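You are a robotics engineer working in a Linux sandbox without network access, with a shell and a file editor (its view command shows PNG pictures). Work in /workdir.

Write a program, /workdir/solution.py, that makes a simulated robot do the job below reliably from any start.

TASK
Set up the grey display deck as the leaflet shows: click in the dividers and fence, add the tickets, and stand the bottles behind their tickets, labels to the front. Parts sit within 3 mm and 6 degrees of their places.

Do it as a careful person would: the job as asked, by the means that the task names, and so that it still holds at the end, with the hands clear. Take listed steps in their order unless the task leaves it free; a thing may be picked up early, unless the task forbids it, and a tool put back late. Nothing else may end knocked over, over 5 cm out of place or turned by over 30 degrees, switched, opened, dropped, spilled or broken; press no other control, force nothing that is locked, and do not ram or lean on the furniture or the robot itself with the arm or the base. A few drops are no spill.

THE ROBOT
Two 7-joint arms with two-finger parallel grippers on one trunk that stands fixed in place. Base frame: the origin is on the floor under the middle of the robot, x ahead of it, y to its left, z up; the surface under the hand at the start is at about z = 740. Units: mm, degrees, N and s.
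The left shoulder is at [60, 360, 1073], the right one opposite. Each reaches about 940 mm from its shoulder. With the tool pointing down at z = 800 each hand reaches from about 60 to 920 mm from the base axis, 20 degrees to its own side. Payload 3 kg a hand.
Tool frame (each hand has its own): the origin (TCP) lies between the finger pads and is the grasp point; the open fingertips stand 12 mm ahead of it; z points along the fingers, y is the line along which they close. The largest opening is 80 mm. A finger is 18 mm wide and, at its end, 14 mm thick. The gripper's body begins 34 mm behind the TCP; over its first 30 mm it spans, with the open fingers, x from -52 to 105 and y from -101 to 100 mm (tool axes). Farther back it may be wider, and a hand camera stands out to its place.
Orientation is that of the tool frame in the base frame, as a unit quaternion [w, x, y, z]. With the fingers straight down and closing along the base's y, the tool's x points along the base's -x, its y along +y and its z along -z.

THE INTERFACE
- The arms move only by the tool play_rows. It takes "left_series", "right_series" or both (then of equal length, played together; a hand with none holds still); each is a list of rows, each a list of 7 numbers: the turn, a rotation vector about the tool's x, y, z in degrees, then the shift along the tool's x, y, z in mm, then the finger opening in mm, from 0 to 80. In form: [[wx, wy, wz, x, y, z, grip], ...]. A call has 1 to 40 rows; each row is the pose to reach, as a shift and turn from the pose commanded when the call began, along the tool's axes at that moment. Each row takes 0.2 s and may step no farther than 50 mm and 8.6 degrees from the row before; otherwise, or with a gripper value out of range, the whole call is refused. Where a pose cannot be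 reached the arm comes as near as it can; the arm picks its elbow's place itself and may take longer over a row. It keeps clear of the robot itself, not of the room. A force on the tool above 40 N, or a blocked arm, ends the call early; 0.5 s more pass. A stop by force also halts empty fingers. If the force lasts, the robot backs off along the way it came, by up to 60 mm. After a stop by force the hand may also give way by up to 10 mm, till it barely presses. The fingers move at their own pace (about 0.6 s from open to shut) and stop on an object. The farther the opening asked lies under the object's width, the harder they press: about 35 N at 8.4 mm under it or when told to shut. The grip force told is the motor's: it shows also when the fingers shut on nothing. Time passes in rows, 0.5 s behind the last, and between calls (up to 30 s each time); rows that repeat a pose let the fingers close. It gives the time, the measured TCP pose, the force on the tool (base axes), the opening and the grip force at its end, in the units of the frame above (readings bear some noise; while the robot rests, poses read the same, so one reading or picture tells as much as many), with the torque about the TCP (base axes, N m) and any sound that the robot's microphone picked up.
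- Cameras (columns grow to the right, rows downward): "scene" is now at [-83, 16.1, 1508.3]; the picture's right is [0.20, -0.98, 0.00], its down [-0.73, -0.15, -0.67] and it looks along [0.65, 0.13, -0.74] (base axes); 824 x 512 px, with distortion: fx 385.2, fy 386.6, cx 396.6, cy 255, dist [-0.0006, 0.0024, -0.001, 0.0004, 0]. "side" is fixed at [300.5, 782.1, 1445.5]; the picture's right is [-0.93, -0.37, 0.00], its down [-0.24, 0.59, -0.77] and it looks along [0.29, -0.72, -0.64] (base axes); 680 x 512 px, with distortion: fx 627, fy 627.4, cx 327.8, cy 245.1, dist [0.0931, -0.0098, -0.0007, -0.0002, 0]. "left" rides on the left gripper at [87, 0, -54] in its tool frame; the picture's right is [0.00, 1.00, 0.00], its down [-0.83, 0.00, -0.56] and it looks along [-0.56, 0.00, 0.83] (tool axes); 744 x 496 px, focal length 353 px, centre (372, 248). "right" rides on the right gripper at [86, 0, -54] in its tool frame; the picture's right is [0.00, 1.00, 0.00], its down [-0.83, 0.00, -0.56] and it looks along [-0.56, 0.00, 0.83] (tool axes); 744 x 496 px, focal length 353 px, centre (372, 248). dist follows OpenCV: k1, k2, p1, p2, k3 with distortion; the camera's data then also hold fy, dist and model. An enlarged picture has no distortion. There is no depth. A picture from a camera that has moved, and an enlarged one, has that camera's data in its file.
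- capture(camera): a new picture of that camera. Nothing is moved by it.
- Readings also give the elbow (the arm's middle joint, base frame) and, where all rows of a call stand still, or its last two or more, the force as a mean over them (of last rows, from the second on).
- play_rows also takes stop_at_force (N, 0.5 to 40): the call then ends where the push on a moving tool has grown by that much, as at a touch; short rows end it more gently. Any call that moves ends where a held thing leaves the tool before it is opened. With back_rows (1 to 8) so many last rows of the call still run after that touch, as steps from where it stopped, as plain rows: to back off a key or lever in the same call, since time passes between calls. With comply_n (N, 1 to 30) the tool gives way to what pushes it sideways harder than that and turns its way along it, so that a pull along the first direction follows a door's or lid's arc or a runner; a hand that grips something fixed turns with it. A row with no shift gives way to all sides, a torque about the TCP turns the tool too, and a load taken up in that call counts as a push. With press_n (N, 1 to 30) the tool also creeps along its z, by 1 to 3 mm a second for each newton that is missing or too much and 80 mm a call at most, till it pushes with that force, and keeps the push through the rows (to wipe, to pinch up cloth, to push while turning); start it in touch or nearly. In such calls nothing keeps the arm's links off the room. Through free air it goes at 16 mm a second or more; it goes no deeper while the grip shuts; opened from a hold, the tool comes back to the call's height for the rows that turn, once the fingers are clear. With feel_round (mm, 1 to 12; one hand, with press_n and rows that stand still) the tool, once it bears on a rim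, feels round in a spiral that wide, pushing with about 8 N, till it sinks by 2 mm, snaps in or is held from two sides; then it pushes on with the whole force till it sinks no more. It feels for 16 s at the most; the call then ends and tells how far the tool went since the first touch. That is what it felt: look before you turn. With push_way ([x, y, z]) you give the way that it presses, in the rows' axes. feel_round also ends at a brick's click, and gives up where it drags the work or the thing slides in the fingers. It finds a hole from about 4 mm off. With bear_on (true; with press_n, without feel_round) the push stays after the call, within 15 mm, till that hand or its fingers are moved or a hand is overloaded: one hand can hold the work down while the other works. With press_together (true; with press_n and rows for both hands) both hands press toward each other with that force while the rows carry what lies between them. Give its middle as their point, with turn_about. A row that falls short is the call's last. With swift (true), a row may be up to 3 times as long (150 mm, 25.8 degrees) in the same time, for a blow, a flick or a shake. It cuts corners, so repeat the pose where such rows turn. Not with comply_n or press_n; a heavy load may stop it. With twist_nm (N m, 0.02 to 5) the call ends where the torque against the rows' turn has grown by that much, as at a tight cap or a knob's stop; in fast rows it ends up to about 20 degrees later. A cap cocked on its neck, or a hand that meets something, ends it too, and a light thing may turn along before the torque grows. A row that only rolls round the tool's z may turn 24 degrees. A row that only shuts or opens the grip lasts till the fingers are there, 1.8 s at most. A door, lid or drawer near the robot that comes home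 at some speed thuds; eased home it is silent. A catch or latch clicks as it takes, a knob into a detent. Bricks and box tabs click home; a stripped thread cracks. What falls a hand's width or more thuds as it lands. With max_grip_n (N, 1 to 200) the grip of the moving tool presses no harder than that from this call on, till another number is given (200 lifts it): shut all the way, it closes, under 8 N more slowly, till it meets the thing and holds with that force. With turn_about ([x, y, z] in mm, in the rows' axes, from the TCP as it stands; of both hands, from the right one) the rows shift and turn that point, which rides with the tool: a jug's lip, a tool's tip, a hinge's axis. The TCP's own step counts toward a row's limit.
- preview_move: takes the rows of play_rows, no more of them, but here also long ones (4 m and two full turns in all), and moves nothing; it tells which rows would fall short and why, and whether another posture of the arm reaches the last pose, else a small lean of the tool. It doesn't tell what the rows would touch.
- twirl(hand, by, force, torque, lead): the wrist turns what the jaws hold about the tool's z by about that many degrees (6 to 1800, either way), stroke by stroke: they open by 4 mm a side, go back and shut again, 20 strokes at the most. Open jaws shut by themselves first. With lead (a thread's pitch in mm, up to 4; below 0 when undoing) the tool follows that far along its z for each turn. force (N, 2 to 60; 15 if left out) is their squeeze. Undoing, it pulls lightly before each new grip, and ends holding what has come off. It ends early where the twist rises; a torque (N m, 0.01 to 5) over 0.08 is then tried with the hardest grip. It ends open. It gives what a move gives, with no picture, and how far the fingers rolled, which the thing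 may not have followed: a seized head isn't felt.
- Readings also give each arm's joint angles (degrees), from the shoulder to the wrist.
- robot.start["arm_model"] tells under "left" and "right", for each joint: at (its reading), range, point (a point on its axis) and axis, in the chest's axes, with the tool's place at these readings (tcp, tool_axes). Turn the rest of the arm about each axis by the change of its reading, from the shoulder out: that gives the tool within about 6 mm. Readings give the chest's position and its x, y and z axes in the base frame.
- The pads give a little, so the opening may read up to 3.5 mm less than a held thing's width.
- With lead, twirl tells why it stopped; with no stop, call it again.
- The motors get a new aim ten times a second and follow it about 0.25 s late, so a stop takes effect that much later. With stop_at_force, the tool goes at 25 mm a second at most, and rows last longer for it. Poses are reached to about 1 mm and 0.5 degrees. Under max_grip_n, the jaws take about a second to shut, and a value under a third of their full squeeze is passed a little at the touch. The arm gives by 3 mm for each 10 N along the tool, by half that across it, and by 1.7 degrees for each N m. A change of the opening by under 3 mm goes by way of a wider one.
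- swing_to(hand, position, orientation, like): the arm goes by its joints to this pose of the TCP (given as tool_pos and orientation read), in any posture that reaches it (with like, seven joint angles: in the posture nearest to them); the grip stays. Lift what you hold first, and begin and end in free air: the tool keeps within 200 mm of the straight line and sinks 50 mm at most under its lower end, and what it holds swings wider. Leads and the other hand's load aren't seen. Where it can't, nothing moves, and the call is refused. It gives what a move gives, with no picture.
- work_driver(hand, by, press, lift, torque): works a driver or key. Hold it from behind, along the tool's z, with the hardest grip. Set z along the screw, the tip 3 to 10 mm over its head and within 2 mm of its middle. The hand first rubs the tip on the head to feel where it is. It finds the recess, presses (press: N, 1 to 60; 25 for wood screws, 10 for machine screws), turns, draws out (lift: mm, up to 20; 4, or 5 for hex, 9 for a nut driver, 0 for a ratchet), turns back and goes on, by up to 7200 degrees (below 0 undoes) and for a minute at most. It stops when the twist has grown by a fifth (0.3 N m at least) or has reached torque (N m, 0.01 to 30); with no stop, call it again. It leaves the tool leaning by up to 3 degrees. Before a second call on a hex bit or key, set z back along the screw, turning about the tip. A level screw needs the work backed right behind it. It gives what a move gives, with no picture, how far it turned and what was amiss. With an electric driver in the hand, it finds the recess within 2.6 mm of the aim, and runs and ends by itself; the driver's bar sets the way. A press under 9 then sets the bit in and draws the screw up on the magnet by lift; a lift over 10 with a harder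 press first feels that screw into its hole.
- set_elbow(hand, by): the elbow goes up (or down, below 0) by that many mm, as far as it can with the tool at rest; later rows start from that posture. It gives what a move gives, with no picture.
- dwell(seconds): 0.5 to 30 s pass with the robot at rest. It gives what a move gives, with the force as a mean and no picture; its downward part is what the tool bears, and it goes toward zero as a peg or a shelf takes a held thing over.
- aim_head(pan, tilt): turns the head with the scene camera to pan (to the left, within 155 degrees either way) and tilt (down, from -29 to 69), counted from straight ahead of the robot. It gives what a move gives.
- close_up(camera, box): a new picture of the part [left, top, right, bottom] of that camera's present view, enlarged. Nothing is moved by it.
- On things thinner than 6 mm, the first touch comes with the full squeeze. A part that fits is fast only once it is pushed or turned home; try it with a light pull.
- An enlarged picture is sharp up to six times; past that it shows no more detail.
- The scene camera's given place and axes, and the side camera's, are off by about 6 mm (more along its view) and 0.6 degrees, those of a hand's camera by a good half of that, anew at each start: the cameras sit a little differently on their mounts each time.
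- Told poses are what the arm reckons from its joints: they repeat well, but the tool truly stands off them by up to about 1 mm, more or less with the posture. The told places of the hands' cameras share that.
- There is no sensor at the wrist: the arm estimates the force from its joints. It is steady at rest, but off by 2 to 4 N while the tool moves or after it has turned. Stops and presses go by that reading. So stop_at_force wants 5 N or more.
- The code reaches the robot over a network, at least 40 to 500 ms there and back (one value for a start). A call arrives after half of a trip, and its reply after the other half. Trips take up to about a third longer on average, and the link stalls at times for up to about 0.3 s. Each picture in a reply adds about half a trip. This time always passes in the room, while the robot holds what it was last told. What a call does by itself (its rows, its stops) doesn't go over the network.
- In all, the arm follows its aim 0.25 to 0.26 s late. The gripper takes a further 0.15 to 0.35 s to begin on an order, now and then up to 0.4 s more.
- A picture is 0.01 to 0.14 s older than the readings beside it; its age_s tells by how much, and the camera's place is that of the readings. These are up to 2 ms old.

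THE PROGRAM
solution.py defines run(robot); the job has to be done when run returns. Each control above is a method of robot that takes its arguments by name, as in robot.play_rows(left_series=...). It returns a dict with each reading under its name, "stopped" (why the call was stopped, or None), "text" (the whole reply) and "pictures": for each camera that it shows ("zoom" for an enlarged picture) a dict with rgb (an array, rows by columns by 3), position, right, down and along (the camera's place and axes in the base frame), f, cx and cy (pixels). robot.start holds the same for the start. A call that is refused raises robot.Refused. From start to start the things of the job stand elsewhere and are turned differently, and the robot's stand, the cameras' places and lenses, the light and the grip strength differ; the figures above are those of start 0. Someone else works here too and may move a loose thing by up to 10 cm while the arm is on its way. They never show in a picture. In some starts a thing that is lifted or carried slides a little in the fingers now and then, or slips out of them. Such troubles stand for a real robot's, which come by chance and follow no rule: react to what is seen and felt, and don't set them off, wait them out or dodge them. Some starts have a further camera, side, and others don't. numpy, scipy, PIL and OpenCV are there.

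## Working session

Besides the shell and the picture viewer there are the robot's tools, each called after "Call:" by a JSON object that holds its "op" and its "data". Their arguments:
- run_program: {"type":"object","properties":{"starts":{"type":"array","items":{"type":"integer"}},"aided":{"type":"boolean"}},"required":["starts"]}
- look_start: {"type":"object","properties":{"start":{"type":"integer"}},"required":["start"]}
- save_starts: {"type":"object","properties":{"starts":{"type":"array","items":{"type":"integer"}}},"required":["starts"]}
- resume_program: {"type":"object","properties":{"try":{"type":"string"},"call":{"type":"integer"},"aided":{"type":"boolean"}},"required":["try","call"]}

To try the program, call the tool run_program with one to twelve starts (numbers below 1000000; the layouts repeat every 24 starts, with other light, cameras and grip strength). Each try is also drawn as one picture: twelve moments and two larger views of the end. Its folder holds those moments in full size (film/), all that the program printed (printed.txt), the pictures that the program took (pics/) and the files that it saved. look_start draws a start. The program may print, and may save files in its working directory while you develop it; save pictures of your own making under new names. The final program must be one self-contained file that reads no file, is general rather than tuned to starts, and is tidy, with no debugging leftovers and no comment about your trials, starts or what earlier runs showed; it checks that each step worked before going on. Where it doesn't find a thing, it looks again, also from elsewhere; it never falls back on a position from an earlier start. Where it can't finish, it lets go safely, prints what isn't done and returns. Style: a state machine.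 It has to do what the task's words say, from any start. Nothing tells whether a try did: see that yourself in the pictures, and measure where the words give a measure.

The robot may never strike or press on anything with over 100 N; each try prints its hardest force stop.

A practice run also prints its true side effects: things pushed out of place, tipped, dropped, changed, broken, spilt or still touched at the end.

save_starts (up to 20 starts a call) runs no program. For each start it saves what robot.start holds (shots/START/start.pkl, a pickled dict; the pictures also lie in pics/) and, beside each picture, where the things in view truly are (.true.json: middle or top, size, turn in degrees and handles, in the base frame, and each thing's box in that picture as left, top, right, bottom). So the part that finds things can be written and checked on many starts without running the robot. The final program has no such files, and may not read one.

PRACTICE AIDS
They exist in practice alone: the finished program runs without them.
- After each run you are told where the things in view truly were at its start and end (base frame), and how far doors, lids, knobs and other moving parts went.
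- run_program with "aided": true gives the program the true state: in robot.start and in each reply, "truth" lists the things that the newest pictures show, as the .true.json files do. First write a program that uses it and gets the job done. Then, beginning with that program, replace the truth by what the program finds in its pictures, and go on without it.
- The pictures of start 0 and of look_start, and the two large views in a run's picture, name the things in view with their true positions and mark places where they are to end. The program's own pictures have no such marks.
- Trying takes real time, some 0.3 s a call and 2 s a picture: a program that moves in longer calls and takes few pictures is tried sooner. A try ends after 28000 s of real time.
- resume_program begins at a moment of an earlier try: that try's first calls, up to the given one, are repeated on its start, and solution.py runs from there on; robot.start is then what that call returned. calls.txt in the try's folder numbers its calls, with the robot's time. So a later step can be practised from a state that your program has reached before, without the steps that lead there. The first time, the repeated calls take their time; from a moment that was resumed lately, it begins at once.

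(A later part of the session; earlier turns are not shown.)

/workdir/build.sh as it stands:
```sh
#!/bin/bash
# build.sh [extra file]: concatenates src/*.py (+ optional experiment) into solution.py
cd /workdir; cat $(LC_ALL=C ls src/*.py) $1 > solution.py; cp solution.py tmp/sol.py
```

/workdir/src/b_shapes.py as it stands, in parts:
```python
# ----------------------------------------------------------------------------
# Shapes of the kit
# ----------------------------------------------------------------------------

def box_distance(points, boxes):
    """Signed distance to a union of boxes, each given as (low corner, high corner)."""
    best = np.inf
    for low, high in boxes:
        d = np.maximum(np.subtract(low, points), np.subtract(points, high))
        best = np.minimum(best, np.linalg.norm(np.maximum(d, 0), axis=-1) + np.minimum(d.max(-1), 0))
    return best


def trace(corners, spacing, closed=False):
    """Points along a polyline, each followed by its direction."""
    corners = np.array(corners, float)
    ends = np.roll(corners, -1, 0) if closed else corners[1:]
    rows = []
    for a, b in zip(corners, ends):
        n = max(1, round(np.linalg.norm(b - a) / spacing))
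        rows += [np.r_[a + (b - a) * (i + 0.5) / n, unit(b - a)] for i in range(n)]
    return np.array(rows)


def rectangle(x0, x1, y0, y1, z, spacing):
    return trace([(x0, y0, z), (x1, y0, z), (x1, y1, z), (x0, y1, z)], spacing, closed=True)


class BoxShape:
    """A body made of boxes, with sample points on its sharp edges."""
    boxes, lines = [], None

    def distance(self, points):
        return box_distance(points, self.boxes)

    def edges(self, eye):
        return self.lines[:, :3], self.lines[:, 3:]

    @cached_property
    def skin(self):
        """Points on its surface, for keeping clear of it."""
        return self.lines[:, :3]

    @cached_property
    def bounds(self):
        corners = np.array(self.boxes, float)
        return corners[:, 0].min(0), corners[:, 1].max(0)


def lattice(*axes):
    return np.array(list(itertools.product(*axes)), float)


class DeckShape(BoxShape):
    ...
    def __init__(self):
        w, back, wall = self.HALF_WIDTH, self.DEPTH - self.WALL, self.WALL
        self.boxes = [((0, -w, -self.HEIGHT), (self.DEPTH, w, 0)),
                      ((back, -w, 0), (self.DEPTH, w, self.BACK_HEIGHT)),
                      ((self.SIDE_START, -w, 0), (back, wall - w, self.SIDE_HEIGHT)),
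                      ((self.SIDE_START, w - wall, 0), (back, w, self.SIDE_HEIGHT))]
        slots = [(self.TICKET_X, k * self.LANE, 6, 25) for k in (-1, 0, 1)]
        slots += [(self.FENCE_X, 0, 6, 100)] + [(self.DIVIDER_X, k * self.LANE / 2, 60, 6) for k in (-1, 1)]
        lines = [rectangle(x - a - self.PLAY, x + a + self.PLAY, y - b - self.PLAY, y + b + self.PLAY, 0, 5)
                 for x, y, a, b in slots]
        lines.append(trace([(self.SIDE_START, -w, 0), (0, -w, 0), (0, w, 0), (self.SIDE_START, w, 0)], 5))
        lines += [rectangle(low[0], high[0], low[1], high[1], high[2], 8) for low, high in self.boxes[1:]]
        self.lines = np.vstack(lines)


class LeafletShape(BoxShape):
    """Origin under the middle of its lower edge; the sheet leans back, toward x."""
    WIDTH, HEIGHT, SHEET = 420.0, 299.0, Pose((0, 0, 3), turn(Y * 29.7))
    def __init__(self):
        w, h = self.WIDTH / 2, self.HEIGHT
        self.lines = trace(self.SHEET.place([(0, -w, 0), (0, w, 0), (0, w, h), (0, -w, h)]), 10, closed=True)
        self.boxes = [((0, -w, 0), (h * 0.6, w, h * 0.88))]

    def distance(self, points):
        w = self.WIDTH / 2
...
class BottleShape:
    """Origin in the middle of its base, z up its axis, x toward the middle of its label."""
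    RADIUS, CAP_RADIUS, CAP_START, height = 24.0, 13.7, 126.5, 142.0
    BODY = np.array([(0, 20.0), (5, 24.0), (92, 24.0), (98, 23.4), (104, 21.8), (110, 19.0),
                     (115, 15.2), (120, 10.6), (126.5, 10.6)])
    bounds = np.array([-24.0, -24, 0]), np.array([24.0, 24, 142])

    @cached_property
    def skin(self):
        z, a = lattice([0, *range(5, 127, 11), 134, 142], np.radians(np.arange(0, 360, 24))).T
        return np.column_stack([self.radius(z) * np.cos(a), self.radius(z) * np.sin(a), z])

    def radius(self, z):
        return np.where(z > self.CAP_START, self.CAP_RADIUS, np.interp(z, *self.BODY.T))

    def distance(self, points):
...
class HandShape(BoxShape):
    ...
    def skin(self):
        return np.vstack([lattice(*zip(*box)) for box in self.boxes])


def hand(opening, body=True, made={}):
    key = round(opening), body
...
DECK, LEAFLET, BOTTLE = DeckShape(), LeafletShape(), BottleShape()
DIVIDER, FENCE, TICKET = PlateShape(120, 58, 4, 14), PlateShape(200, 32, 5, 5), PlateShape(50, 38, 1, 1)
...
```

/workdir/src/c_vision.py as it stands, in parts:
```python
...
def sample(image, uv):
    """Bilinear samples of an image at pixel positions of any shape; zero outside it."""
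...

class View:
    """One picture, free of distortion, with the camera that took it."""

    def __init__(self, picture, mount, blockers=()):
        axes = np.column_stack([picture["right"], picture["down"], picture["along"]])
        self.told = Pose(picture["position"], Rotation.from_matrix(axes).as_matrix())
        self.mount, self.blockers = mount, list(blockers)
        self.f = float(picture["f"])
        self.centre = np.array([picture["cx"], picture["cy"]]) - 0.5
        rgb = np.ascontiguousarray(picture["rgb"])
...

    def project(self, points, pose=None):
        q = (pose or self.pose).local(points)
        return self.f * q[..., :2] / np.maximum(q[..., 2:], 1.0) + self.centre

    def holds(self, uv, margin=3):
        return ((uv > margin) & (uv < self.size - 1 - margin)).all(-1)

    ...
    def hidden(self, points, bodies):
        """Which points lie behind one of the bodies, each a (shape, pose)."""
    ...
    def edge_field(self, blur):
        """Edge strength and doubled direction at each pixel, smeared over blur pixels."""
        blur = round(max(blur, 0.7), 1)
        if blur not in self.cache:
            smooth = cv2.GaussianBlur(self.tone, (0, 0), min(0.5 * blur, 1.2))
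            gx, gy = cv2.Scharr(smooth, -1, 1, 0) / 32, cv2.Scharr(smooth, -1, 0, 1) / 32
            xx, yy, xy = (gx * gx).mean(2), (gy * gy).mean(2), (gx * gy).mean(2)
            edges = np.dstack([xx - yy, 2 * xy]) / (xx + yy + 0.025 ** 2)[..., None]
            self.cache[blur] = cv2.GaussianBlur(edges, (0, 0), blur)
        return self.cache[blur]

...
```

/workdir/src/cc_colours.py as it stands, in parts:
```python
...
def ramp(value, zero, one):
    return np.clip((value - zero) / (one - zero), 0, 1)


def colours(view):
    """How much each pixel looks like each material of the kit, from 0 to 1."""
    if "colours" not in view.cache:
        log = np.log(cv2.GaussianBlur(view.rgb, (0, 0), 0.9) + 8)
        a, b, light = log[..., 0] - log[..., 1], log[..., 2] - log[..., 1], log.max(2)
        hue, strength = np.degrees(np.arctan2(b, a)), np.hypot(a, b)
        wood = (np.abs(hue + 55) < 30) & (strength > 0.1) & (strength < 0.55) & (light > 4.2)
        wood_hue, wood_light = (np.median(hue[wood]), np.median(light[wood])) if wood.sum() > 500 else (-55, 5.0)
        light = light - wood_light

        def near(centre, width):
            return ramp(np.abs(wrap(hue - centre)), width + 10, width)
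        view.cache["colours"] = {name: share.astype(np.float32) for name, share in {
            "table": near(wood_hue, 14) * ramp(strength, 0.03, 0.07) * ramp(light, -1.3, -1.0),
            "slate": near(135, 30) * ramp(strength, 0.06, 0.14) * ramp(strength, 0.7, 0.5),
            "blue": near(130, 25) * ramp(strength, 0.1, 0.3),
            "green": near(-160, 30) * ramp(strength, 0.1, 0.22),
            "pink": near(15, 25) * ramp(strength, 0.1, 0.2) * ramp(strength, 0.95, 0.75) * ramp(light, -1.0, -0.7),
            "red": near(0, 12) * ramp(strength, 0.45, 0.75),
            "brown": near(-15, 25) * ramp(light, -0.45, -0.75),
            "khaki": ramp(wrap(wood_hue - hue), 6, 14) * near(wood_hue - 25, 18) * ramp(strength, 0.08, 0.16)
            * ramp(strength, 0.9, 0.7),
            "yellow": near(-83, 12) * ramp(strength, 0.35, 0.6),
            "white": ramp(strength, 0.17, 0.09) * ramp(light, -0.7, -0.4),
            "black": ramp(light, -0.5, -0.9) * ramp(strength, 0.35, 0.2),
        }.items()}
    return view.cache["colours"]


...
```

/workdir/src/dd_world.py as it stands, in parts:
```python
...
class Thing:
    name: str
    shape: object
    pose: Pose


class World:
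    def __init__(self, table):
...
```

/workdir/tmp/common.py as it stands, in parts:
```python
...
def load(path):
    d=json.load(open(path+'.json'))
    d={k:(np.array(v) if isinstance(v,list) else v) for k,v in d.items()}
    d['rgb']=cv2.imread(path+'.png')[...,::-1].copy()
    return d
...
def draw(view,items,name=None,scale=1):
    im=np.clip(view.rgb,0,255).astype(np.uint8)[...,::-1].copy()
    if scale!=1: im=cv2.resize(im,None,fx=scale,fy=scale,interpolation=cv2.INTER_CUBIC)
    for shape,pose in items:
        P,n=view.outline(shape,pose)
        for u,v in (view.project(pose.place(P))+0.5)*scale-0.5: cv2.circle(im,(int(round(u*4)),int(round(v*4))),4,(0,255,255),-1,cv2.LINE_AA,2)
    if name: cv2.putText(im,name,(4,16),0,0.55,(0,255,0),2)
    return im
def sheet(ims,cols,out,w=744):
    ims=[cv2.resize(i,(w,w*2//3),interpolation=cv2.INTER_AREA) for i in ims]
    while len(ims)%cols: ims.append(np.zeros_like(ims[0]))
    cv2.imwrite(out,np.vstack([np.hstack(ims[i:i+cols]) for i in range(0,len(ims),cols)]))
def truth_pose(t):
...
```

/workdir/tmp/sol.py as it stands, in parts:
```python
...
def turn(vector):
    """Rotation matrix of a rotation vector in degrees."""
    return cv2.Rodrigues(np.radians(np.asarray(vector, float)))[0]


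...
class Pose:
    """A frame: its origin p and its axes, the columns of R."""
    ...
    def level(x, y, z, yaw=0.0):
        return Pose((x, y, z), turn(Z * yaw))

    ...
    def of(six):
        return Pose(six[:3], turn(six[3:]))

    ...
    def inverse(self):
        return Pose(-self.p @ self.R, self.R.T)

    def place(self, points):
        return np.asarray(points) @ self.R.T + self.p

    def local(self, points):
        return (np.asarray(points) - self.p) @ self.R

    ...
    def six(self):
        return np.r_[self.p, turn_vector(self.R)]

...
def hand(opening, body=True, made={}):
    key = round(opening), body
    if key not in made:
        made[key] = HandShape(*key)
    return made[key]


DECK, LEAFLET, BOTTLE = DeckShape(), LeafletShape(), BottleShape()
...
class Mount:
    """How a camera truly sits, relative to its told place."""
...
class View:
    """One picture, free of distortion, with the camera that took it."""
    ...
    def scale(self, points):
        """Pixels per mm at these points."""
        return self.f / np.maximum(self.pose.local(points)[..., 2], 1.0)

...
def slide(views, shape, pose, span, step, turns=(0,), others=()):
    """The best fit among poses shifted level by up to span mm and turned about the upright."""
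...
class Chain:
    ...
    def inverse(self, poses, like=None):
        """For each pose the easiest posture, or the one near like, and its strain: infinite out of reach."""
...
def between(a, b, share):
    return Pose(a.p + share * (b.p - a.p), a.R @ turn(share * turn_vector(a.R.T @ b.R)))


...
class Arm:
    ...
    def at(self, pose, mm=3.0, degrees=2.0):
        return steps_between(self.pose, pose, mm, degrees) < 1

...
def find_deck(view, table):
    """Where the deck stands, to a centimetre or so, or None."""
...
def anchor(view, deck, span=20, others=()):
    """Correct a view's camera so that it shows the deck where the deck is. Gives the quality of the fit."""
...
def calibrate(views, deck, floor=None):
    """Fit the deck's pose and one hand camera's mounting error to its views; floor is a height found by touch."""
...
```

```bash
cd /workdir
cat > tmp/ds.py <<'E'
import sys,glob,json,os,pickle,re
sys.path.insert(0,'/workdir/tmp')
from common import *
from sol import *
RUNS=sorted(glob.glob('/workdir/runs/009_*'))+['/workdir/runs/008_start10']
def truth(start):
    seen={}
    for f in glob.glob(f'/workdir/shots/{start%24}/pics/*.true.json'):
        for t in json.load(open(f))['things']:
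            n,s,p=truth_pose(t)
            if n: seen[(n,tuple(t['centre']))]=(n,s,p)
    return list(seen.values())
def dataset(run):
    start=int(run.split('start')[-1]); cache=run+'/cal.pkl'
    mounts={k:Mount() for k in ('left','right')}
    views={'left':[],'right':[],'zoom':[],'scene':[]}
    for f in sorted(glob.glob(run+'/pics/*.json')):
        b=os.path.basename(f)[:-5]; cam=b[4:]
        if b.startswith('000') or cam not in views: continue
        v=View(load(f[:-5]),mounts.get(cam) or Mount()); v.name=b
        if cam in mounts:
            s=pickle.load(open(f'/workdir/shots/{start%24}/start.pkl','rb'))
            br=Pose((87,0,-54),np.array([[0,-.83,-.56],[1,0,0],[0,-.56,.83]]))
            br.R=Rotation.from_matrix(br.R).as_matrix()
            v.blockers=[(hand(80,False),v.told@br.inverse())]
        views[cam].append(v)
    if not os.path.exists(cache):
        deck=find_deck(views['scene'][0],740)
        deck=slide(views['zoom'],DECK,deck,16,2,range(-6,7))[0]
        ds=[calibrate(views[s],deck,758) for s in ('left','right')]
        deck=between(*ds,.5)
        for v in views['zoom']+views['scene']: anchor(v,deck)
        pickle.dump((deck.six(),{v.name:v.mount.error.six() for vs in views.values() for v in vs}),open(cache,'wb'))
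    deck,err=pickle.load(open(cache,'rb'))
    for vs in views.values():
        for v in vs: v.mount.error=Pose.of(err[v.name])
    return Pose.of(deck),views,truth(start)
if __name__=='__main__':
    for run in RUNS:
        deck,views,tr=dataset(run); print(run,deck.six().round(1),len(tr))
    deck,views,tr=dataset(RUNS[0])
    sheet([draw(v,[(s,p) for n,s,p in tr],v.name) for v in views['zoom']+views['right'][::5]+views['left'][::5]],2,'/workdir/tmp/m1.png')
E
time python3 tmp/ds.py
```

```text
/workdir/runs/009_start27 [638.1 149.8 758.    0.    0.    0.1] 12
/workdir/runs/009_start29 [638.2 100.  758.    0.    0.    0. ] 12
/workdir/runs/009_start33 [587.   49.3 758.    0.    0.    0. ] 12
/workdir/runs/009_start38 [688.   48.9 758.    0.    0.   -0. ] 12
/workdir/runs/009_start41 [587.7  99.9 758.    0.    0.    0.1] 12
/workdir/runs/009_start43 [588.6 149.8 758.    0.    0.    0.1] 12
/workdir/runs/009_start46 [589.4   0.5 758.    0.    0.   -0.1] 12
/workdir/runs/009_start49 [587.7   0.6 758.    0.    0.   -0.1] 12
/workdir/runs/008_start10 [638.8 -50.4 758.    0.    0.    0.1] 12
real	0m43.358s
user	0m46.195s
sys	0m0.633s
```

View /workdir/tmp/m1.png

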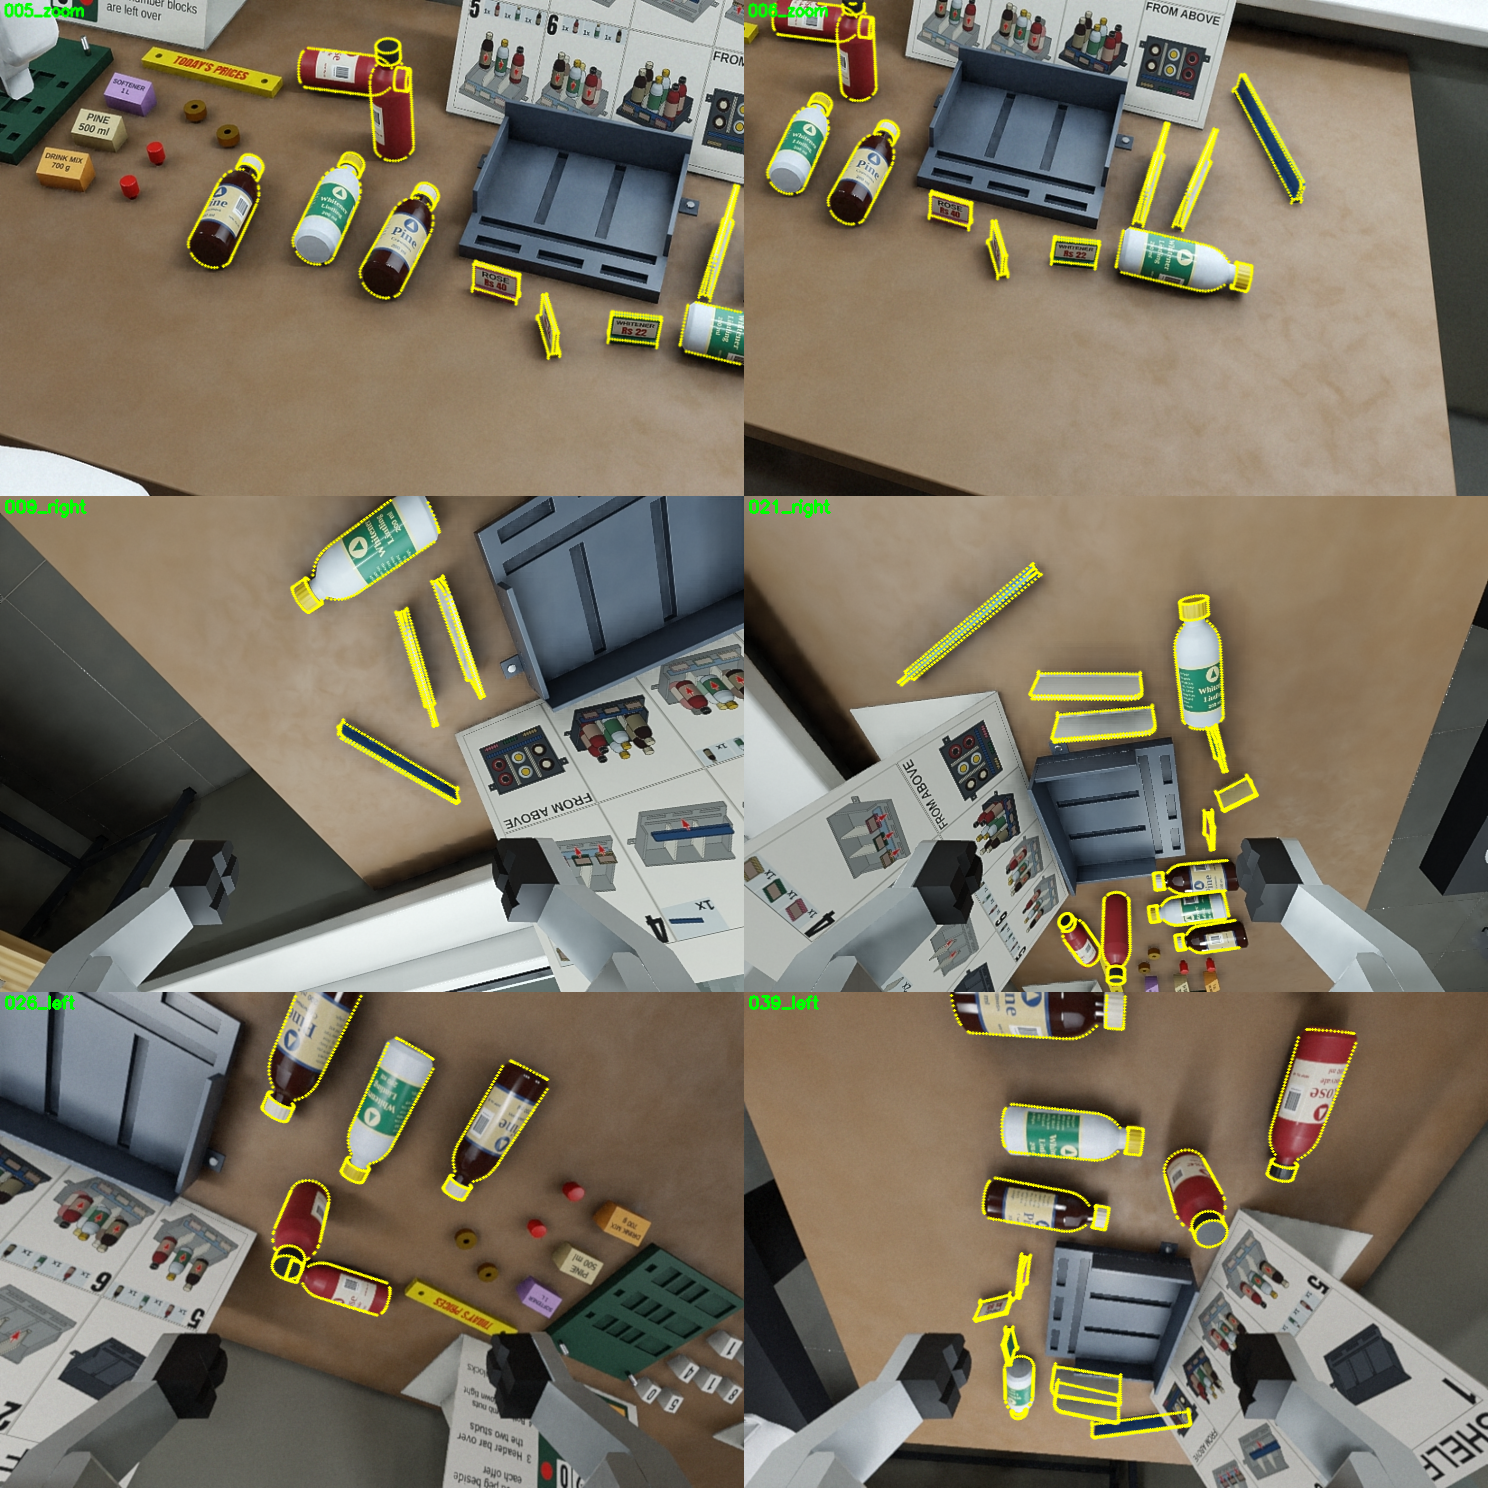

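```bash
cd /workdir && python3 - <<'E'
p='/workdir/src/c_vision.py'
s=open(p).read()
a=s.index('    @cached_property\n    def open_area'); b=s.index('    def project(')
s=s[:a]+'''    def uncovered(self, bodies):
        """One where the picture shows neither the camera's own fingers nor one of the bodies."""
        area = np.ones(self.rgb.shape[:2], np.float32)
        for shape, pose in [*self.blockers, *bodies]:
            for hull in shape.hulls:
                points = pose.place(hull)
                points = points[self.pose.local(points)[:, 2] > 10]
                if len(points) > 2:
                    uv = np.clip(self.project(points), -1e4, 1e4).astype(np.int32)
                    cv2.fillConvexPoly(area, cv2.convexHull(uv), 0)
        return area

    @cached_property
    def open_area(self):
        return self.uncovered([])

'''+s[b:]
s=s.replace('''            smooth = cv2.GaussianBlur(self.tone, (0, 0), min(0.5 * blur, 1.2))
            gx, gy = cv2.Scharr(smooth, -1, 1, 0) / 32, cv2.Scharr(smooth, -1, 0, 1) / 32
            xx, yy, xy = (gx * gx).mean(2), (gy * gy).mean(2), (gx * gy).mean(2)
            edges = np.dstack([xx - yy, 2 * xy]) / (xx + yy + 0.025 ** 2)[..., None]
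            self.cache[blur] = cv2.GaussianBlur(edges, (0, 0), blur)
''','''            smooth = cv2.GaussianBlur(self.tone, (0, 0), min(0.5 * blur, 1.2))
            self.cache[blur] = cv2.GaussianBlur(edge_ways(smooth, 0.025), (0, 0), blur)
''')
s=s.replace('''        """Edge strength and doubled direction at each pixel, smeared over blur pixels."""''','''        """The picture's edges, smeared over blur pixels."""''')
s=s.replace('''class View:
''','''def edge_ways(image, faint):
    """At each pixel the doubled direction across an edge, nearly a unit vector where the edge is clear."""
    gx, gy = (cv2.Scharr(image, -1, *order, scale=1 / 32) for order in ((1, 0), (0, 1)))
    xx, yy, xy = (cv2.transform(product, np.full((1, 3), 1 / 3)) for product in (gx * gx, gy * gy, gx * gy))
    return np.dstack([xx - yy, 2 * xy]) / (xx + yy + faint ** 2)[..., None]


class View:
''')
open(p,'w').write(s)

p='/workdir/src/b_shapes.py'
s=open(p).read()
s=s.replace('''    @cached_property
    def bounds(self):
        corners = np.array(self.boxes, float)''','''    @cached_property
    def hulls(self):
        """The corners of convex pieces that make it up."""
        return [lattice(*zip(*box)) for box in self.boxes]

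    @cached_property
    def bounds(self):
        corners = np.array(self.boxes, float)''')
s=s.replace('''        self.boxes = [((0, -w, 0), (h * 0.6, w, h * 0.88))]
''','''        self.boxes = [((0, -w, 0), (h * 0.6, w, h * 0.88))]
        self.hulls = [np.vstack([self.lines[:, :3], lattice([0, 170], (-w, w), [0])])]
''')
s=s.replace('''    def radius(self, z):''','''    @cached_property
    def hulls(self):
        return [self.skin]

    def radius(self, z):''')
s=s.replace('''        return np.vstack([lattice(*zip(*box)) for box in self.boxes])


def hand''','''        return np.vstack(self.hulls)


def hand''')
open(p,'w').write(s)

open('/workdir/src/dd_world.py','w').write('''# ----------------------------------------------------------------------------
# The parts, and what is known about the table
# ----------------------------------------------------------------------------

class Trouble(Exception):
    """A step did not work out."""


@dataclass(eq=False)
class Kind:
    name: str
    shape: object
    paints: list     # pairs of materials and the points inside the shape that they cover


def plate_kind(name, shape, *materials):
    a = shape.length / 2 - 6
    return Kind(name, shape, [(materials, lattice(np.linspace(-a, a, 9), [0], (4, shape.height - 2)))])


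def bottle_kind(name, body, label, cap):
    return Kind(name, BOTTLE, [((material,), lattice([0], [0], heights)) for material, heights in
                               ((body, (12, 104)), (label, (40, 56)), (cap, (134,)))])


DIVIDER_KIND = plate_kind("divider", DIVIDER, "white")
FENCE_KIND = plate_kind("fence", FENCE, "blue")
TICKET_KINDS = {product: plate_kind(f"{product} ticket", TICKET, material) for product, material in
                (("pine", "khaki"), ("whitener", "green"), ("rose", "pink"))}
BOTTLE_KINDS = {"pine": bottle_kind("pine bottle", "brown", "cream", "white"),
                "whitener": bottle_kind("whitener bottle", "white", "green", "yellow"),
                "rose": bottle_kind("rose bottle", "red", "white", "black")}


@dataclass(eq=False)
class Thing:
    kind: Kind
    pose: Pose

    @property
    def shape(self):
        return self.kind.shape


'''+open('/workdir/src/dd_world.py').read().split('    pose: Pose\n\n\n')[1])
p='/workdir/src/cc_colours.py'
s=open(p).read()
s=s.replace('''            "yellow":''','''            "cream": near(-70, 20) * ramp(strength, 0.05, 0.12) * ramp(light, -0.3, 0.0),
            "yellow":''')
open(p,'w').write(s)
E
cat > tmp/col2.py <<'E'
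from ds import *
# colour statistics at the core points of each kind, per class
import collections
kinds={k.name:k for k in [DIVIDER_KIND,FENCE_KIND,*TICKET_KINDS.values(),*BOTTLE_KINDS.values()]}
acc=collections.defaultdict(list)
for run in RUNS:
    deck,views,tr=dataset(run); vs=views['zoom']+views['left']+views['right']
    bodies=[(s,p) for n,s,p in tr]+[(DECK,deck)]
    for n,s,p in tr:
        others=[b for b in bodies if b[1] is not p]
        for k,(mats,pts) in enumerate(kinds[n].paints):
            W=p.place(pts); rows=[]
            for v in vs:
                uv=v.project(W); ok=v.holds(uv)&(sample(v.open_area,uv)>.9)&~v.hidden(W,others)
                C=colours(v)
                if ok.any(): rows.append([sample(C[m],uv[ok]).mean() for m in C])
            acc[(n,mats[0])].append(np.mean(rows,0))
names=list(C); print(' '*26,' '.join(f'{m:>6}' for m in names))
for k,r in acc.items():
    r=np.array(r); i=names.index(k[1])
    print(f'{k[0]:>17} {k[1]:>8}',' '.join(f'{x:6.2f}' for x in r.mean(0)),' own min %.2f'%r[:,i].min())
E
./build.sh; cd tmp; time python3 col2.py
```

```text
Traceback (most recent call last):
  File "<stdin>", line 116, in <module>
IndexError: list index out of range
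Traceback (most recent call last):
  File "/workdir/tmp/col2.py", line 4, in <module>
    kinds={k.name:k for k in [DIVIDER_KIND,FENCE_KIND,*TICKET_KINDS.values(),*BOTTLE_KINDS.values()]}
                              ^^^^^^^^^^^^
NameError: name 'DIVIDER_KIND' is not defined

real	0m0.461s
user	0m0.608s
sys	0m0.044s
```

```bash
cd /workdir && cat > src/dd_world.py <<'E'
# ----------------------------------------------------------------------------
# The parts, and what is known about the table
# ----------------------------------------------------------------------------

class Trouble(Exception):
    """A step did not work out."""


@dataclass(eq=False)
class Kind:
    name: str
    shape: object
    paints: list     # pairs of a material and points inside the shape that it covers


def plate_kind(name, shape, material):
    a = shape.length / 2 - 6
    return Kind(name, shape, [(material, lattice(np.linspace(-a, a, 9), [0], (4, shape.height - 2)))])


def bottle_kind(name, body, label, cap):
    return Kind(name, BOTTLE, [(material, lattice([0], [0], heights)) for material, heights in
                               ((body, (12, 104)), (label, (40, 56)), (cap, (134,)))])


DIVIDER_KIND = plate_kind("divider", DIVIDER, "white")
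FENCE_KIND = plate_kind("fence", FENCE, "blue")
TICKET_KINDS = {product: plate_kind(f"{product} ticket", TICKET, material) for product, material in
                (("pine", "khaki"), ("whitener", "green"), ("rose", "pink"))}
BOTTLE_KINDS = {"pine": bottle_kind("pine bottle", "brown", "cream", "white"),
                "whitener": bottle_kind("whitener bottle", "white", "green", "yellow"),
                "rose": bottle_kind("rose bottle", "red", "white", "black")}


@dataclass(eq=False)
class Thing:
    kind: Kind
    pose: Pose

    @property
    def shape(self):
        return self.kind.shape


class World:
    def __init__(self, table):
        self.table, self.deck, self.leaflet = table, None, None
        self.loose, self.placed = [], []

    def bodies(self, without=None):
        """Each known obstacle as (shape, pose)."""
        fixed = [(shape, pose) for shape, pose in ((DECK, self.deck), (LEAFLET, self.leaflet)) if pose]
        return fixed + [(t.shape, t.pose) for t in self.loose + self.placed if t is not without]

    def obstacles(self, without=None):
        return Obstacles(self.table, self.bodies(without))


class Obstacles:
    def __init__(self, table, bodies):
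        self.table = table
        self.points = np.vstack([np.zeros((0, 3))] + [pose.place(shape.skin) for shape, pose in bodies])

    def distance(self, shape, pose):
        """From a shape to the nearest obstacle, up to 40 mm."""
        low, high = shape.bounds
        local = pose.local(self.points)
        return shape.distance(local[((local > low - 40) & (local < high + 40)).all(1)]).min(initial=40.0)

    def height(self, shape, pose):
        """Of a shape's lowest point over the table."""
        return pose.place(shape.skin)[:, 2].min() - self.table

    def room(self, shape, pose):
        return min(self.distance(shape, pose), self.height(shape, pose))

    def room_for_arm(self, chain, q):
        balls = chain.balls(q)
        nearest = np.linalg.norm(self.points[:, None] - balls, axis=2).min(initial=500)
        return min(nearest, balls[:, 2].min() - self.table) - 68


E
python3 - <<'E'
p='/workdir/src/cc_colours.py'
s=open(p).read()
s=s.replace('''            "yellow":''','''            "cream": near(-70, 20) * ramp(strength, 0.05, 0.12) * ramp(light, -0.3, 0.0),
            "yellow":''')
open(p,'w').write(s)
E
(git init -q . && printf 'runs\nshots\npics\nstart0\n*.png\n*.pkl\n__pycache__\n' > .gitignore && git add -A && git -c user.name=a -c user.email=a@b commit -qm "start") 2>&1 | tail -1
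sed -i 's/acc\[(n,mats\[0\])\]/acc[(n,mats)]/' tmp/col2.py; ./build.sh; cd tmp; time python3 col2.py
```

```text
bash: line 138: git: command not found
                            table  slate   blue  green   pink    red  brown  khaki  cream yellow  white  black
      pine ticket    khaki   0.28   0.00   0.00   0.00   0.00   0.00   0.00   0.88   0.79   0.03   0.07   0.00  own min 0.73
      pine bottle    brown   0.00   0.02   0.01   0.00   0.18   0.08   0.55   0.02   0.03   0.00   0.21   0.07  own min 0.19
      pine bottle    cream   0.12   0.05   0.02   0.00   0.01   0.02   0.03   0.37   0.47   0.00   0.56   0.00  own min 0.15
      pine bottle    white   0.15   0.00   0.00   0.00   0.01   0.00   0.12   0.07   0.14   0.00   0.76   0.03  own min 0.05
  whitener ticket    green   0.01   0.00   0.00   0.93   0.00   0.00   0.01   0.01   0.00   0.00   0.02   0.02  own min 0.85
  whitener bottle    white   0.01   0.10   0.01   0.07   0.00   0.00   0.00   0.00   0.00   0.00   0.89   0.00  own min 0.75
  whitener bottle    green   0.00   0.01   0.00   0.74   0.00   0.00   0.00   0.03   0.03   0.00   0.19   0.00  own min 0.60
  whitener bottle   yellow   0.02   0.01   0.00   0.00   0.00   0.00   0.00   0.34   0.69   0.58   0.31   0.00  own min 0.14
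      rose ticket     pink   0.00   0.00   0.00   0.00   0.97   0.04   0.01   0.00   0.00   0.00   0.01   0.00  own min 0.88
      rose bottle      red   0.11   0.00   0.00   0.00   0.31   0.68   0.05   0.00   0.05   0.00   0.13   0.00  own min 0.42
      rose bottle    white   0.11   0.03   0.00   0.00   0.11   0.32   0.05   0.00   0.07   0.00   0.52   0.00  own min 0.00
      rose bottle    black   0.01   0.11   0.01   0.01   0.01   0.01   0.04   0.03   0.00   0.00   0.16   0.73  own min 0.41
          divider    white   0.14   0.00   0.00   0.00   0.00   0.00   0.00   0.01   0.04   0.00   0.93   0.02  own min 0.79
            fence     blue   0.00   0.37   0.93   0.00   0.00   0.00   0.00   0.00   0.00   0.00   0.04   0.00  own min 0.80
real	0m21.276s
user	0m20.876s
sys	0m0.620s
```

```bash
cd /workdir && mkdir -p bak && cp -r src bak/01 && cat > tmp/crops.py <<'E'
from ds import *
rows=[]
for run in RUNS:
    deck,views,tr=dataset(run); row=[]
    for n,s,p in sorted(tr,key=lambda t:(t[0],t[2].p[1])):
        if 'bottle' not in n: continue
        for v in (views['zoom'][0] if p.p[1]>deck.p[1] else views['zoom'][1], views['left'][-1] if p.p[1]>deck.p[1] else views['right'][0]):
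            c=v.project(p.place([0,0,71.])); r=85*v.scale(p.place([0,0,71.]))
            M=np.array([[64/r,0,64-c[0]*64/r],[0,64/r,64-c[1]*64/r]])
            row.append(cv2.warpAffine(v.rgb,M,(128,128))[...,::-1])
    rows.append(np.hstack(row))
cv2.imwrite('m1.png',np.vstack(rows))
E
cd tmp; python3 crops.py
```

```text
[ WARN:0@4.297] global loadsave.cpp:1063 imwrite_ Unsupported depth image for selected encoder is fallbacked to CV_8U.
```

View /workdir/tmp/m1.png

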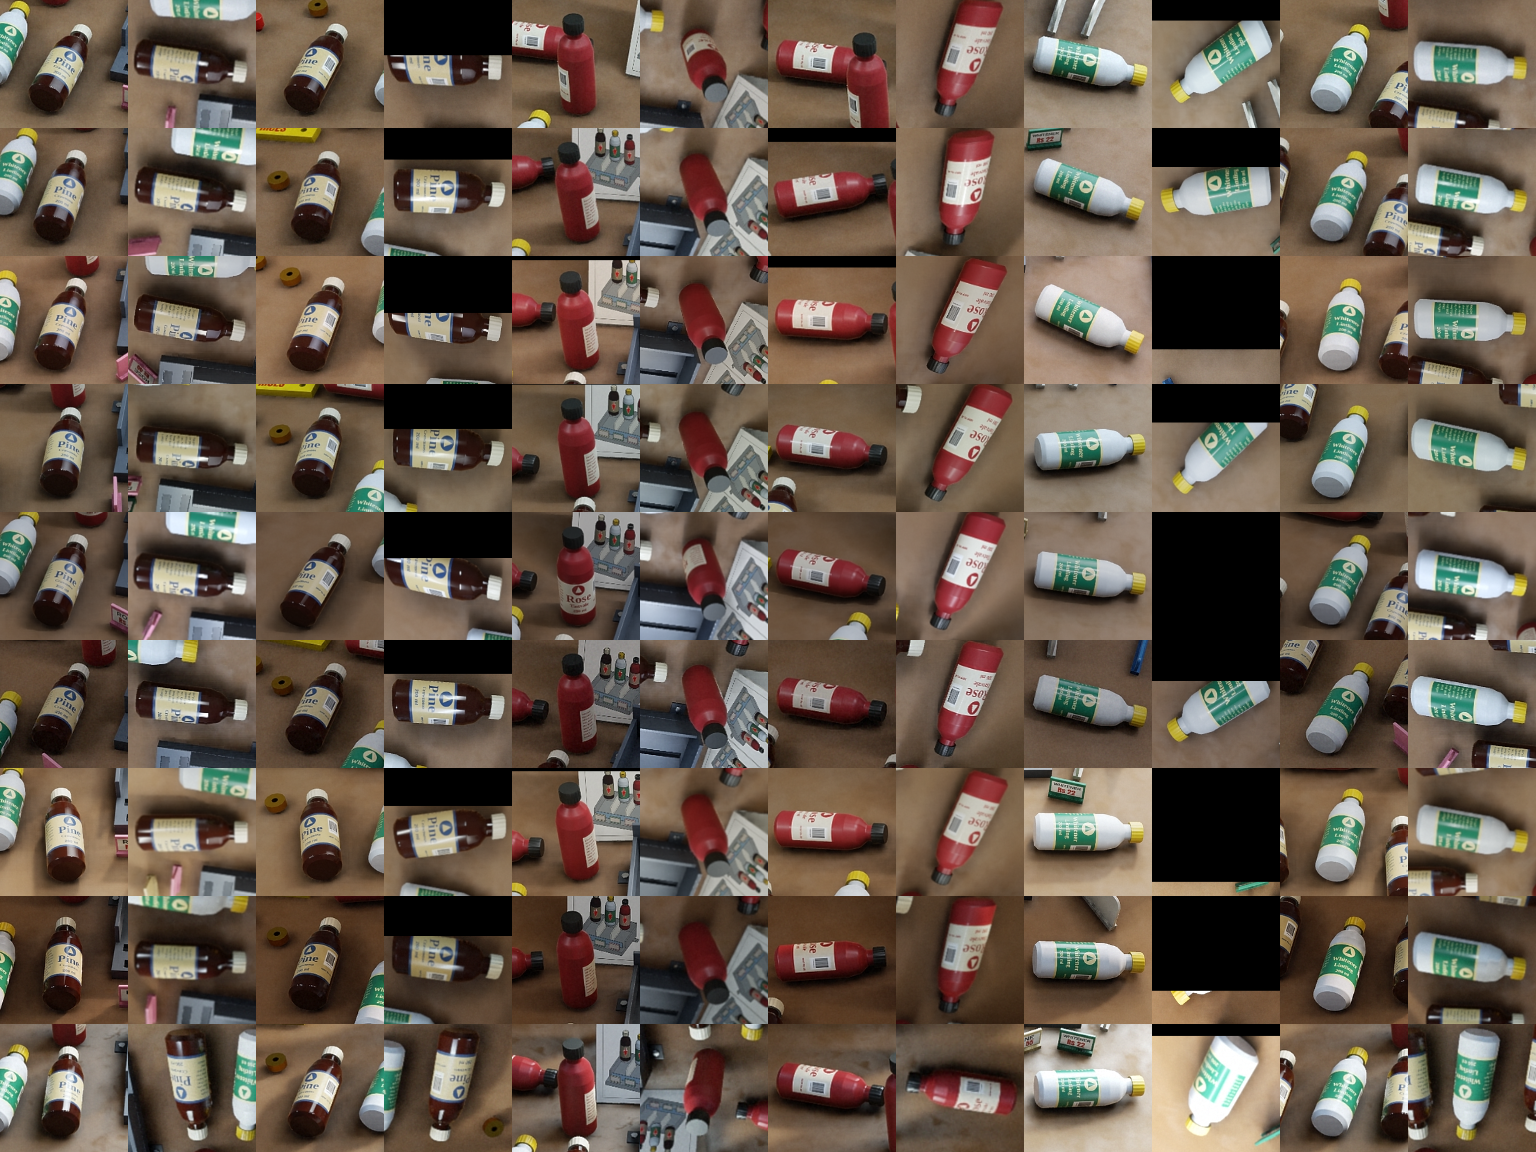

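```bash
cd /workdir && python3 - <<'E'
p='/workdir/src/b_shapes.py'
s=open(p).read()
s=s.replace('''        self.lines = np.vstack(lines)


class BottleShape''','''        self.lines = np.vstack(lines)
        self.rests = [Pose()]


class BottleShape''')
s=s.replace('''    bounds = np.array([-24.0, -24, 0]), np.array([24.0, 24, 142])
''','''    bounds = np.array([-24.0, -24, 0]), np.array([24.0, 24, 142])
    rests = [Pose(), Pose((-71, 0, 23), turn(Y * 90) @ turn(Z * 180))]     # standing, and lying
''')
open(p,'w').write(s)
E
cat > src/g_search.py <<'E'
class Patch:
    """What several views show at given heights over a rectangle of the table."""
    CELL = 2.0

    def __init__(self, views, level, low, high, ignored):
        self.views, self.level, self.low = views, level, np.array(low, float)
        self.size = tuple(int(n) for n in np.subtract(high, low) / self.CELL)
        self.masks = [view.uncovered(ignored) for view in views]
        self.layers = {}

    def flatten(self, view, image, height):
        """The image laid on the level plane at this height; columns run along x and rows along y."""
        R = view.pose.R
        to_camera = np.column_stack([R[0] * self.CELL, R[1] * self.CELL,
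                                     view.pose.local([*self.low, self.level + height])])
        lens = np.array([[view.f, 0, view.centre[0]], [0, view.f, view.centre[1]], [0, 0, 1]])
        return cv2.warpPerspective(image, lens @ to_camera, self.size, flags=cv2.INTER_LINEAR | cv2.WARP_INVERSE_MAP)

    def layer(self, what, height):
        """A material's share, or for "edges" their doubled direction, as a mean over the views."""
        if (what, height) not in self.layers:
            total, count = 0, 0
            for view, mask in zip(self.views, self.masks):
                shown = cv2.erode(self.flatten(view, mask, height), np.ones((3, 3)))
                if what == "edges":
                    seen = edge_ways(self.flatten(view, view.tone, height), 0.04)
                else:
                    seen = self.flatten(view, colours(view)[what], height)[..., None]
                total, count = total + seen * shown[..., None], count + shown[..., None]
            self.layers[what, height] = cv2.GaussianBlur(total / np.maximum(count, 1.5), (0, 0), 0.8)
        return self.layers[what, height]

    def along(self, what, points, yaw, ways=None):
        """The layer's mean at these points, turned by yaw, for each place of their origin."""
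        cells = np.rint(points @ turn(Z * yaw).T / self.CELL).astype(int)
        reach, total = np.abs(cells[:, :2]).max(), 0
        for height in np.unique(cells[:, 2]):
            layer, here = self.layer(what, height * self.CELL), cells[:, 2] == height
            if ways is not None:
                angle = 2 * np.radians(yaw + ways + 90)
                layer = layer @ np.array([np.cos(angle), np.sin(angle)], np.float32)
            kernel = np.zeros((2 * reach + 1, 2 * reach + 1), np.float32)
            np.add.at(kernel, (cells[here, 1] + reach, cells[here, 0] + reach), 1 / len(points))
            total = total + cv2.filter2D(layer, -1, kernel, borderType=cv2.BORDER_CONSTANT)
        return total

    def merit(self, kind, rest, yaw):
        paints = [self.along(material, rest.place(points), yaw) for material, points in kind.paints]
        if kind.shape is BOTTLE:
            return (paints[0] + 0.1) * (paints[1] + 0.4) * (paints[2] + 0.3)
        return (paints[0] + 0.2) * self.along("edges", rest.place(kind.shape.ridges), yaw, 0)

    def guesses(self, kind, rest, count):
        """The likeliest poses of a kind of part that rests in this way."""
        reach = np.abs(rest.place(np.vstack([points for _, points in kind.paints]))[:, :2]).max()
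        period = 180 if kind.shape is not BOTTLE and rest.lean < 1 else 360
        yaws = np.linspace(0, period, 1 + int(period * reach / 230), endpoint=False)
        best, best_yaw = np.full(self.size[::-1], -1.0), np.zeros(self.size[::-1])
        for yaw in yaws:
            merit = self.merit(kind, rest, yaw)
            best_yaw[merit > best] = yaw
            best = np.maximum(best, merit)
        found = []
        for _ in range(count):
            row, column = np.unravel_index(best.argmax(), best.shape)
            x, y = self.low + self.CELL * np.array([column, row])
            found.append((best[row, column], Pose.level(x, y, self.level, best_yaw[row, column])))
            cv2.circle(best, (int(column), int(row)), int(max(reach / 2, 22) / self.CELL), -1, -1)
        return found


E
python3 - <<'E'
p='/workdir/src/b_shapes.py'
s=open(p).read()
s=s.replace('''        self.rests = [Pose()]
''','''        along = np.arange(2 - a, a, 2)
        self.ridges = np.vstack([lattice(along, (-t, t), [height]), lattice(along, (-b, b), [4])])
        self.rests = [Pose()]
''')
open(p,'w').write(s)
E
cat > tmp/t_search.py <<'E'
from ds import *
import time
kinds={k.name:k for k in [DIVIDER_KIND,FENCE_KIND,*TICKET_KINDS.values(),*BOTTLE_KINDS.values()]}
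for run in RUNS:
    deck,views,tr=dataset(run); vs=views['zoom']+views['left']+views['right']
    t0=time.time()
    patch=Patch(vs,740,deck.p[:2]+(-240,-480),deck.p[:2]+(380,520),[(DECK,deck),(LEAFLET,deck@Pose((231,0,-18)))])
    out=[]
    for name,k in kinds.items():
        for rest in k.shape.rests:
            g=patch.guesses(k,rest,3); line=[]
            for m,p in g:
                c=(p@rest).place([0,0,71 if k.shape is BOTTLE else 0])
                d=min(np.linalg.norm(q.place([0,0,71 if k.shape is BOTTLE else 0])-c) for n,s,q in tr if n==name)
                line.append('%.2f%s'%(m,'*%d'%d if d<15 else ''))
            out.append(name[:3]+name.split()[-1][0]+':'+','.join(line))
    print(run[-2:],'%.0fs'%(time.time()-t0),' '.join(out))
E
./build.sh; cd tmp; time python3 t_search.py
```

```text
27 25s divd:0.79*2,0.72*2,0.54 fenf:0.70*3,0.50,0.42 pint:0.65*1,0.34,0.28 whit:0.79*0,0.31,0.30 rost:0.78*0,0.35,0.30 pinb:0.38,0.34,0.33 pinb:1.58,1.36*13,1.12 whib:0.22,0.17,0.16 whib:1.86*12,1.54*12,1.51 rosb:0.55*11,0.35*14,0.33 rosb:1.11*12,0.75,0.32
29 23s divd:0.73*2,0.71*0,0.55 fenf:0.77*1,0.51,0.49 pint:0.72*1,0.35,0.27 whit:0.71*2,0.33,0.33 rost:0.68*1,0.25,0.22 pinb:0.55,0.39,0.38 pinb:1.67,1.46*14,1.25 whib:0.20,0.20,0.16 whib:1.82*9,1.72*9,1.20 rosb:1.39,0.60*8,0.34 rosb:1.67*12,0.93,0.69
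33 24s divd:0.75*2,0.69*2,0.51 fenf:0.92*1,0.58,0.58 pint:0.73*1,0.32,0.30 whit:0.75*1,0.33,0.29 rost:0.76*2,0.39,0.25 pinb:0.30,0.29,0.28 pinb:1.62,1.39,1.15 whib:0.22,0.18,0.18 whib:1.88*6,1.71*7,0.99 rosb:1.13,0.55*7,0.24 rosb:1.10*10,0.55,0.55
38 22s divd:0.77*2,0.77*3,0.56 fenf:0.82*1,0.53,0.53 pint:0.65*1,0.33,0.24 whit:0.68*2,0.37,0.25 rost:0.75*1,0.30,0.26 pinb:0.43,0.41,0.35 pinb:1.68,1.46,1.31 whib:0.31,0.17,0.16 whib:1.93*14,1.72,1.41 rosb:1.36,0.63*11,0.38*12 rosb:0.99*9,0.49,0.45
41 22s divd:0.70*1,0.69*0,0.49 fenf:0.86*0,0.59,0.55 pint:0.66*1,0.34,0.28 whit:0.83*1,0.35,0.31 rost:0.75*0,0.28,0.27 pinb:0.59,0.43,0.37 pinb:1.75,1.43,1.12*13 whib:0.31,0.18,0.15 whib:1.84*11,1.46*10,1.00 rosb:1.11*14,0.44,0.40*11 rosb:1.03*10,0.61,0.53
43 22s divd:0.81*1,0.76*0,0.58 fenf:0.87*0,0.56,0.55 pint:0.73*0,0.31,0.29 whit:0.76*0,0.35,0.30 rost:0.74*2,0.28,0.24 pinb:0.38,0.36,0.36 pinb:1.78,1.46*13,1.24 whib:0.26,0.20,0.14 whib:1.59*5,1.56,1.33 rosb:1.23*14,0.56*11,0.33*13 rosb:1.04*12,0.66,0.64
46 26s divd:0.67*0,0.55*0,0.48 fenf:0.64*0,0.48,0.44 pint:0.63*2,0.29,0.25 whit:0.68*2,0.31,0.26 rost:0.66*0,0.31,0.26 pinb:0.34,0.33,0.26 pinb:1.45,1.14,1.03 whib:0.27,0.20,0.18 whib:1.94,1.47,1.45*9 rosb:0.71*14,0.48*9,0.19 rosb:0.82*11,0.52,0.50
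49 26s divd:0.73*1,0.65*2,0.51 fenf:0.88*1,0.56,0.56 pint:0.71*0,0.34,0.27 whit:0.72*0,0.29,0.25 rost:0.78*1,0.39,0.35 pinb:0.30,0.27,0.26 pinb:1.15,0.93,0.87 whib:0.34,0.22,0.18 whib:1.92*12,1.66*6,1.24 rosb:0.45*14,0.43*11,0.18 rosb:1.03*7,0.56,0.31
10 24s divd:0.73*0,0.69*1,0.57 fenf:0.49*0,0.36,0.28 pint:0.53*2,0.26,0.22 whit:0.71*1,0.32,0.30 rost:0.55*0,0.26,0.24 pinb:0.44,0.42,0.37 pinb:1.21,1.00,0.88 whib:0.31,0.28,0.21 whib:1.99*14,1.38,0.97*14 rosb:0.95*14,0.49*8,0.24 rosb:0.97,0.75,0.56
real	3m38.814s
user	3m47.129s
sys	0m5.337s
```

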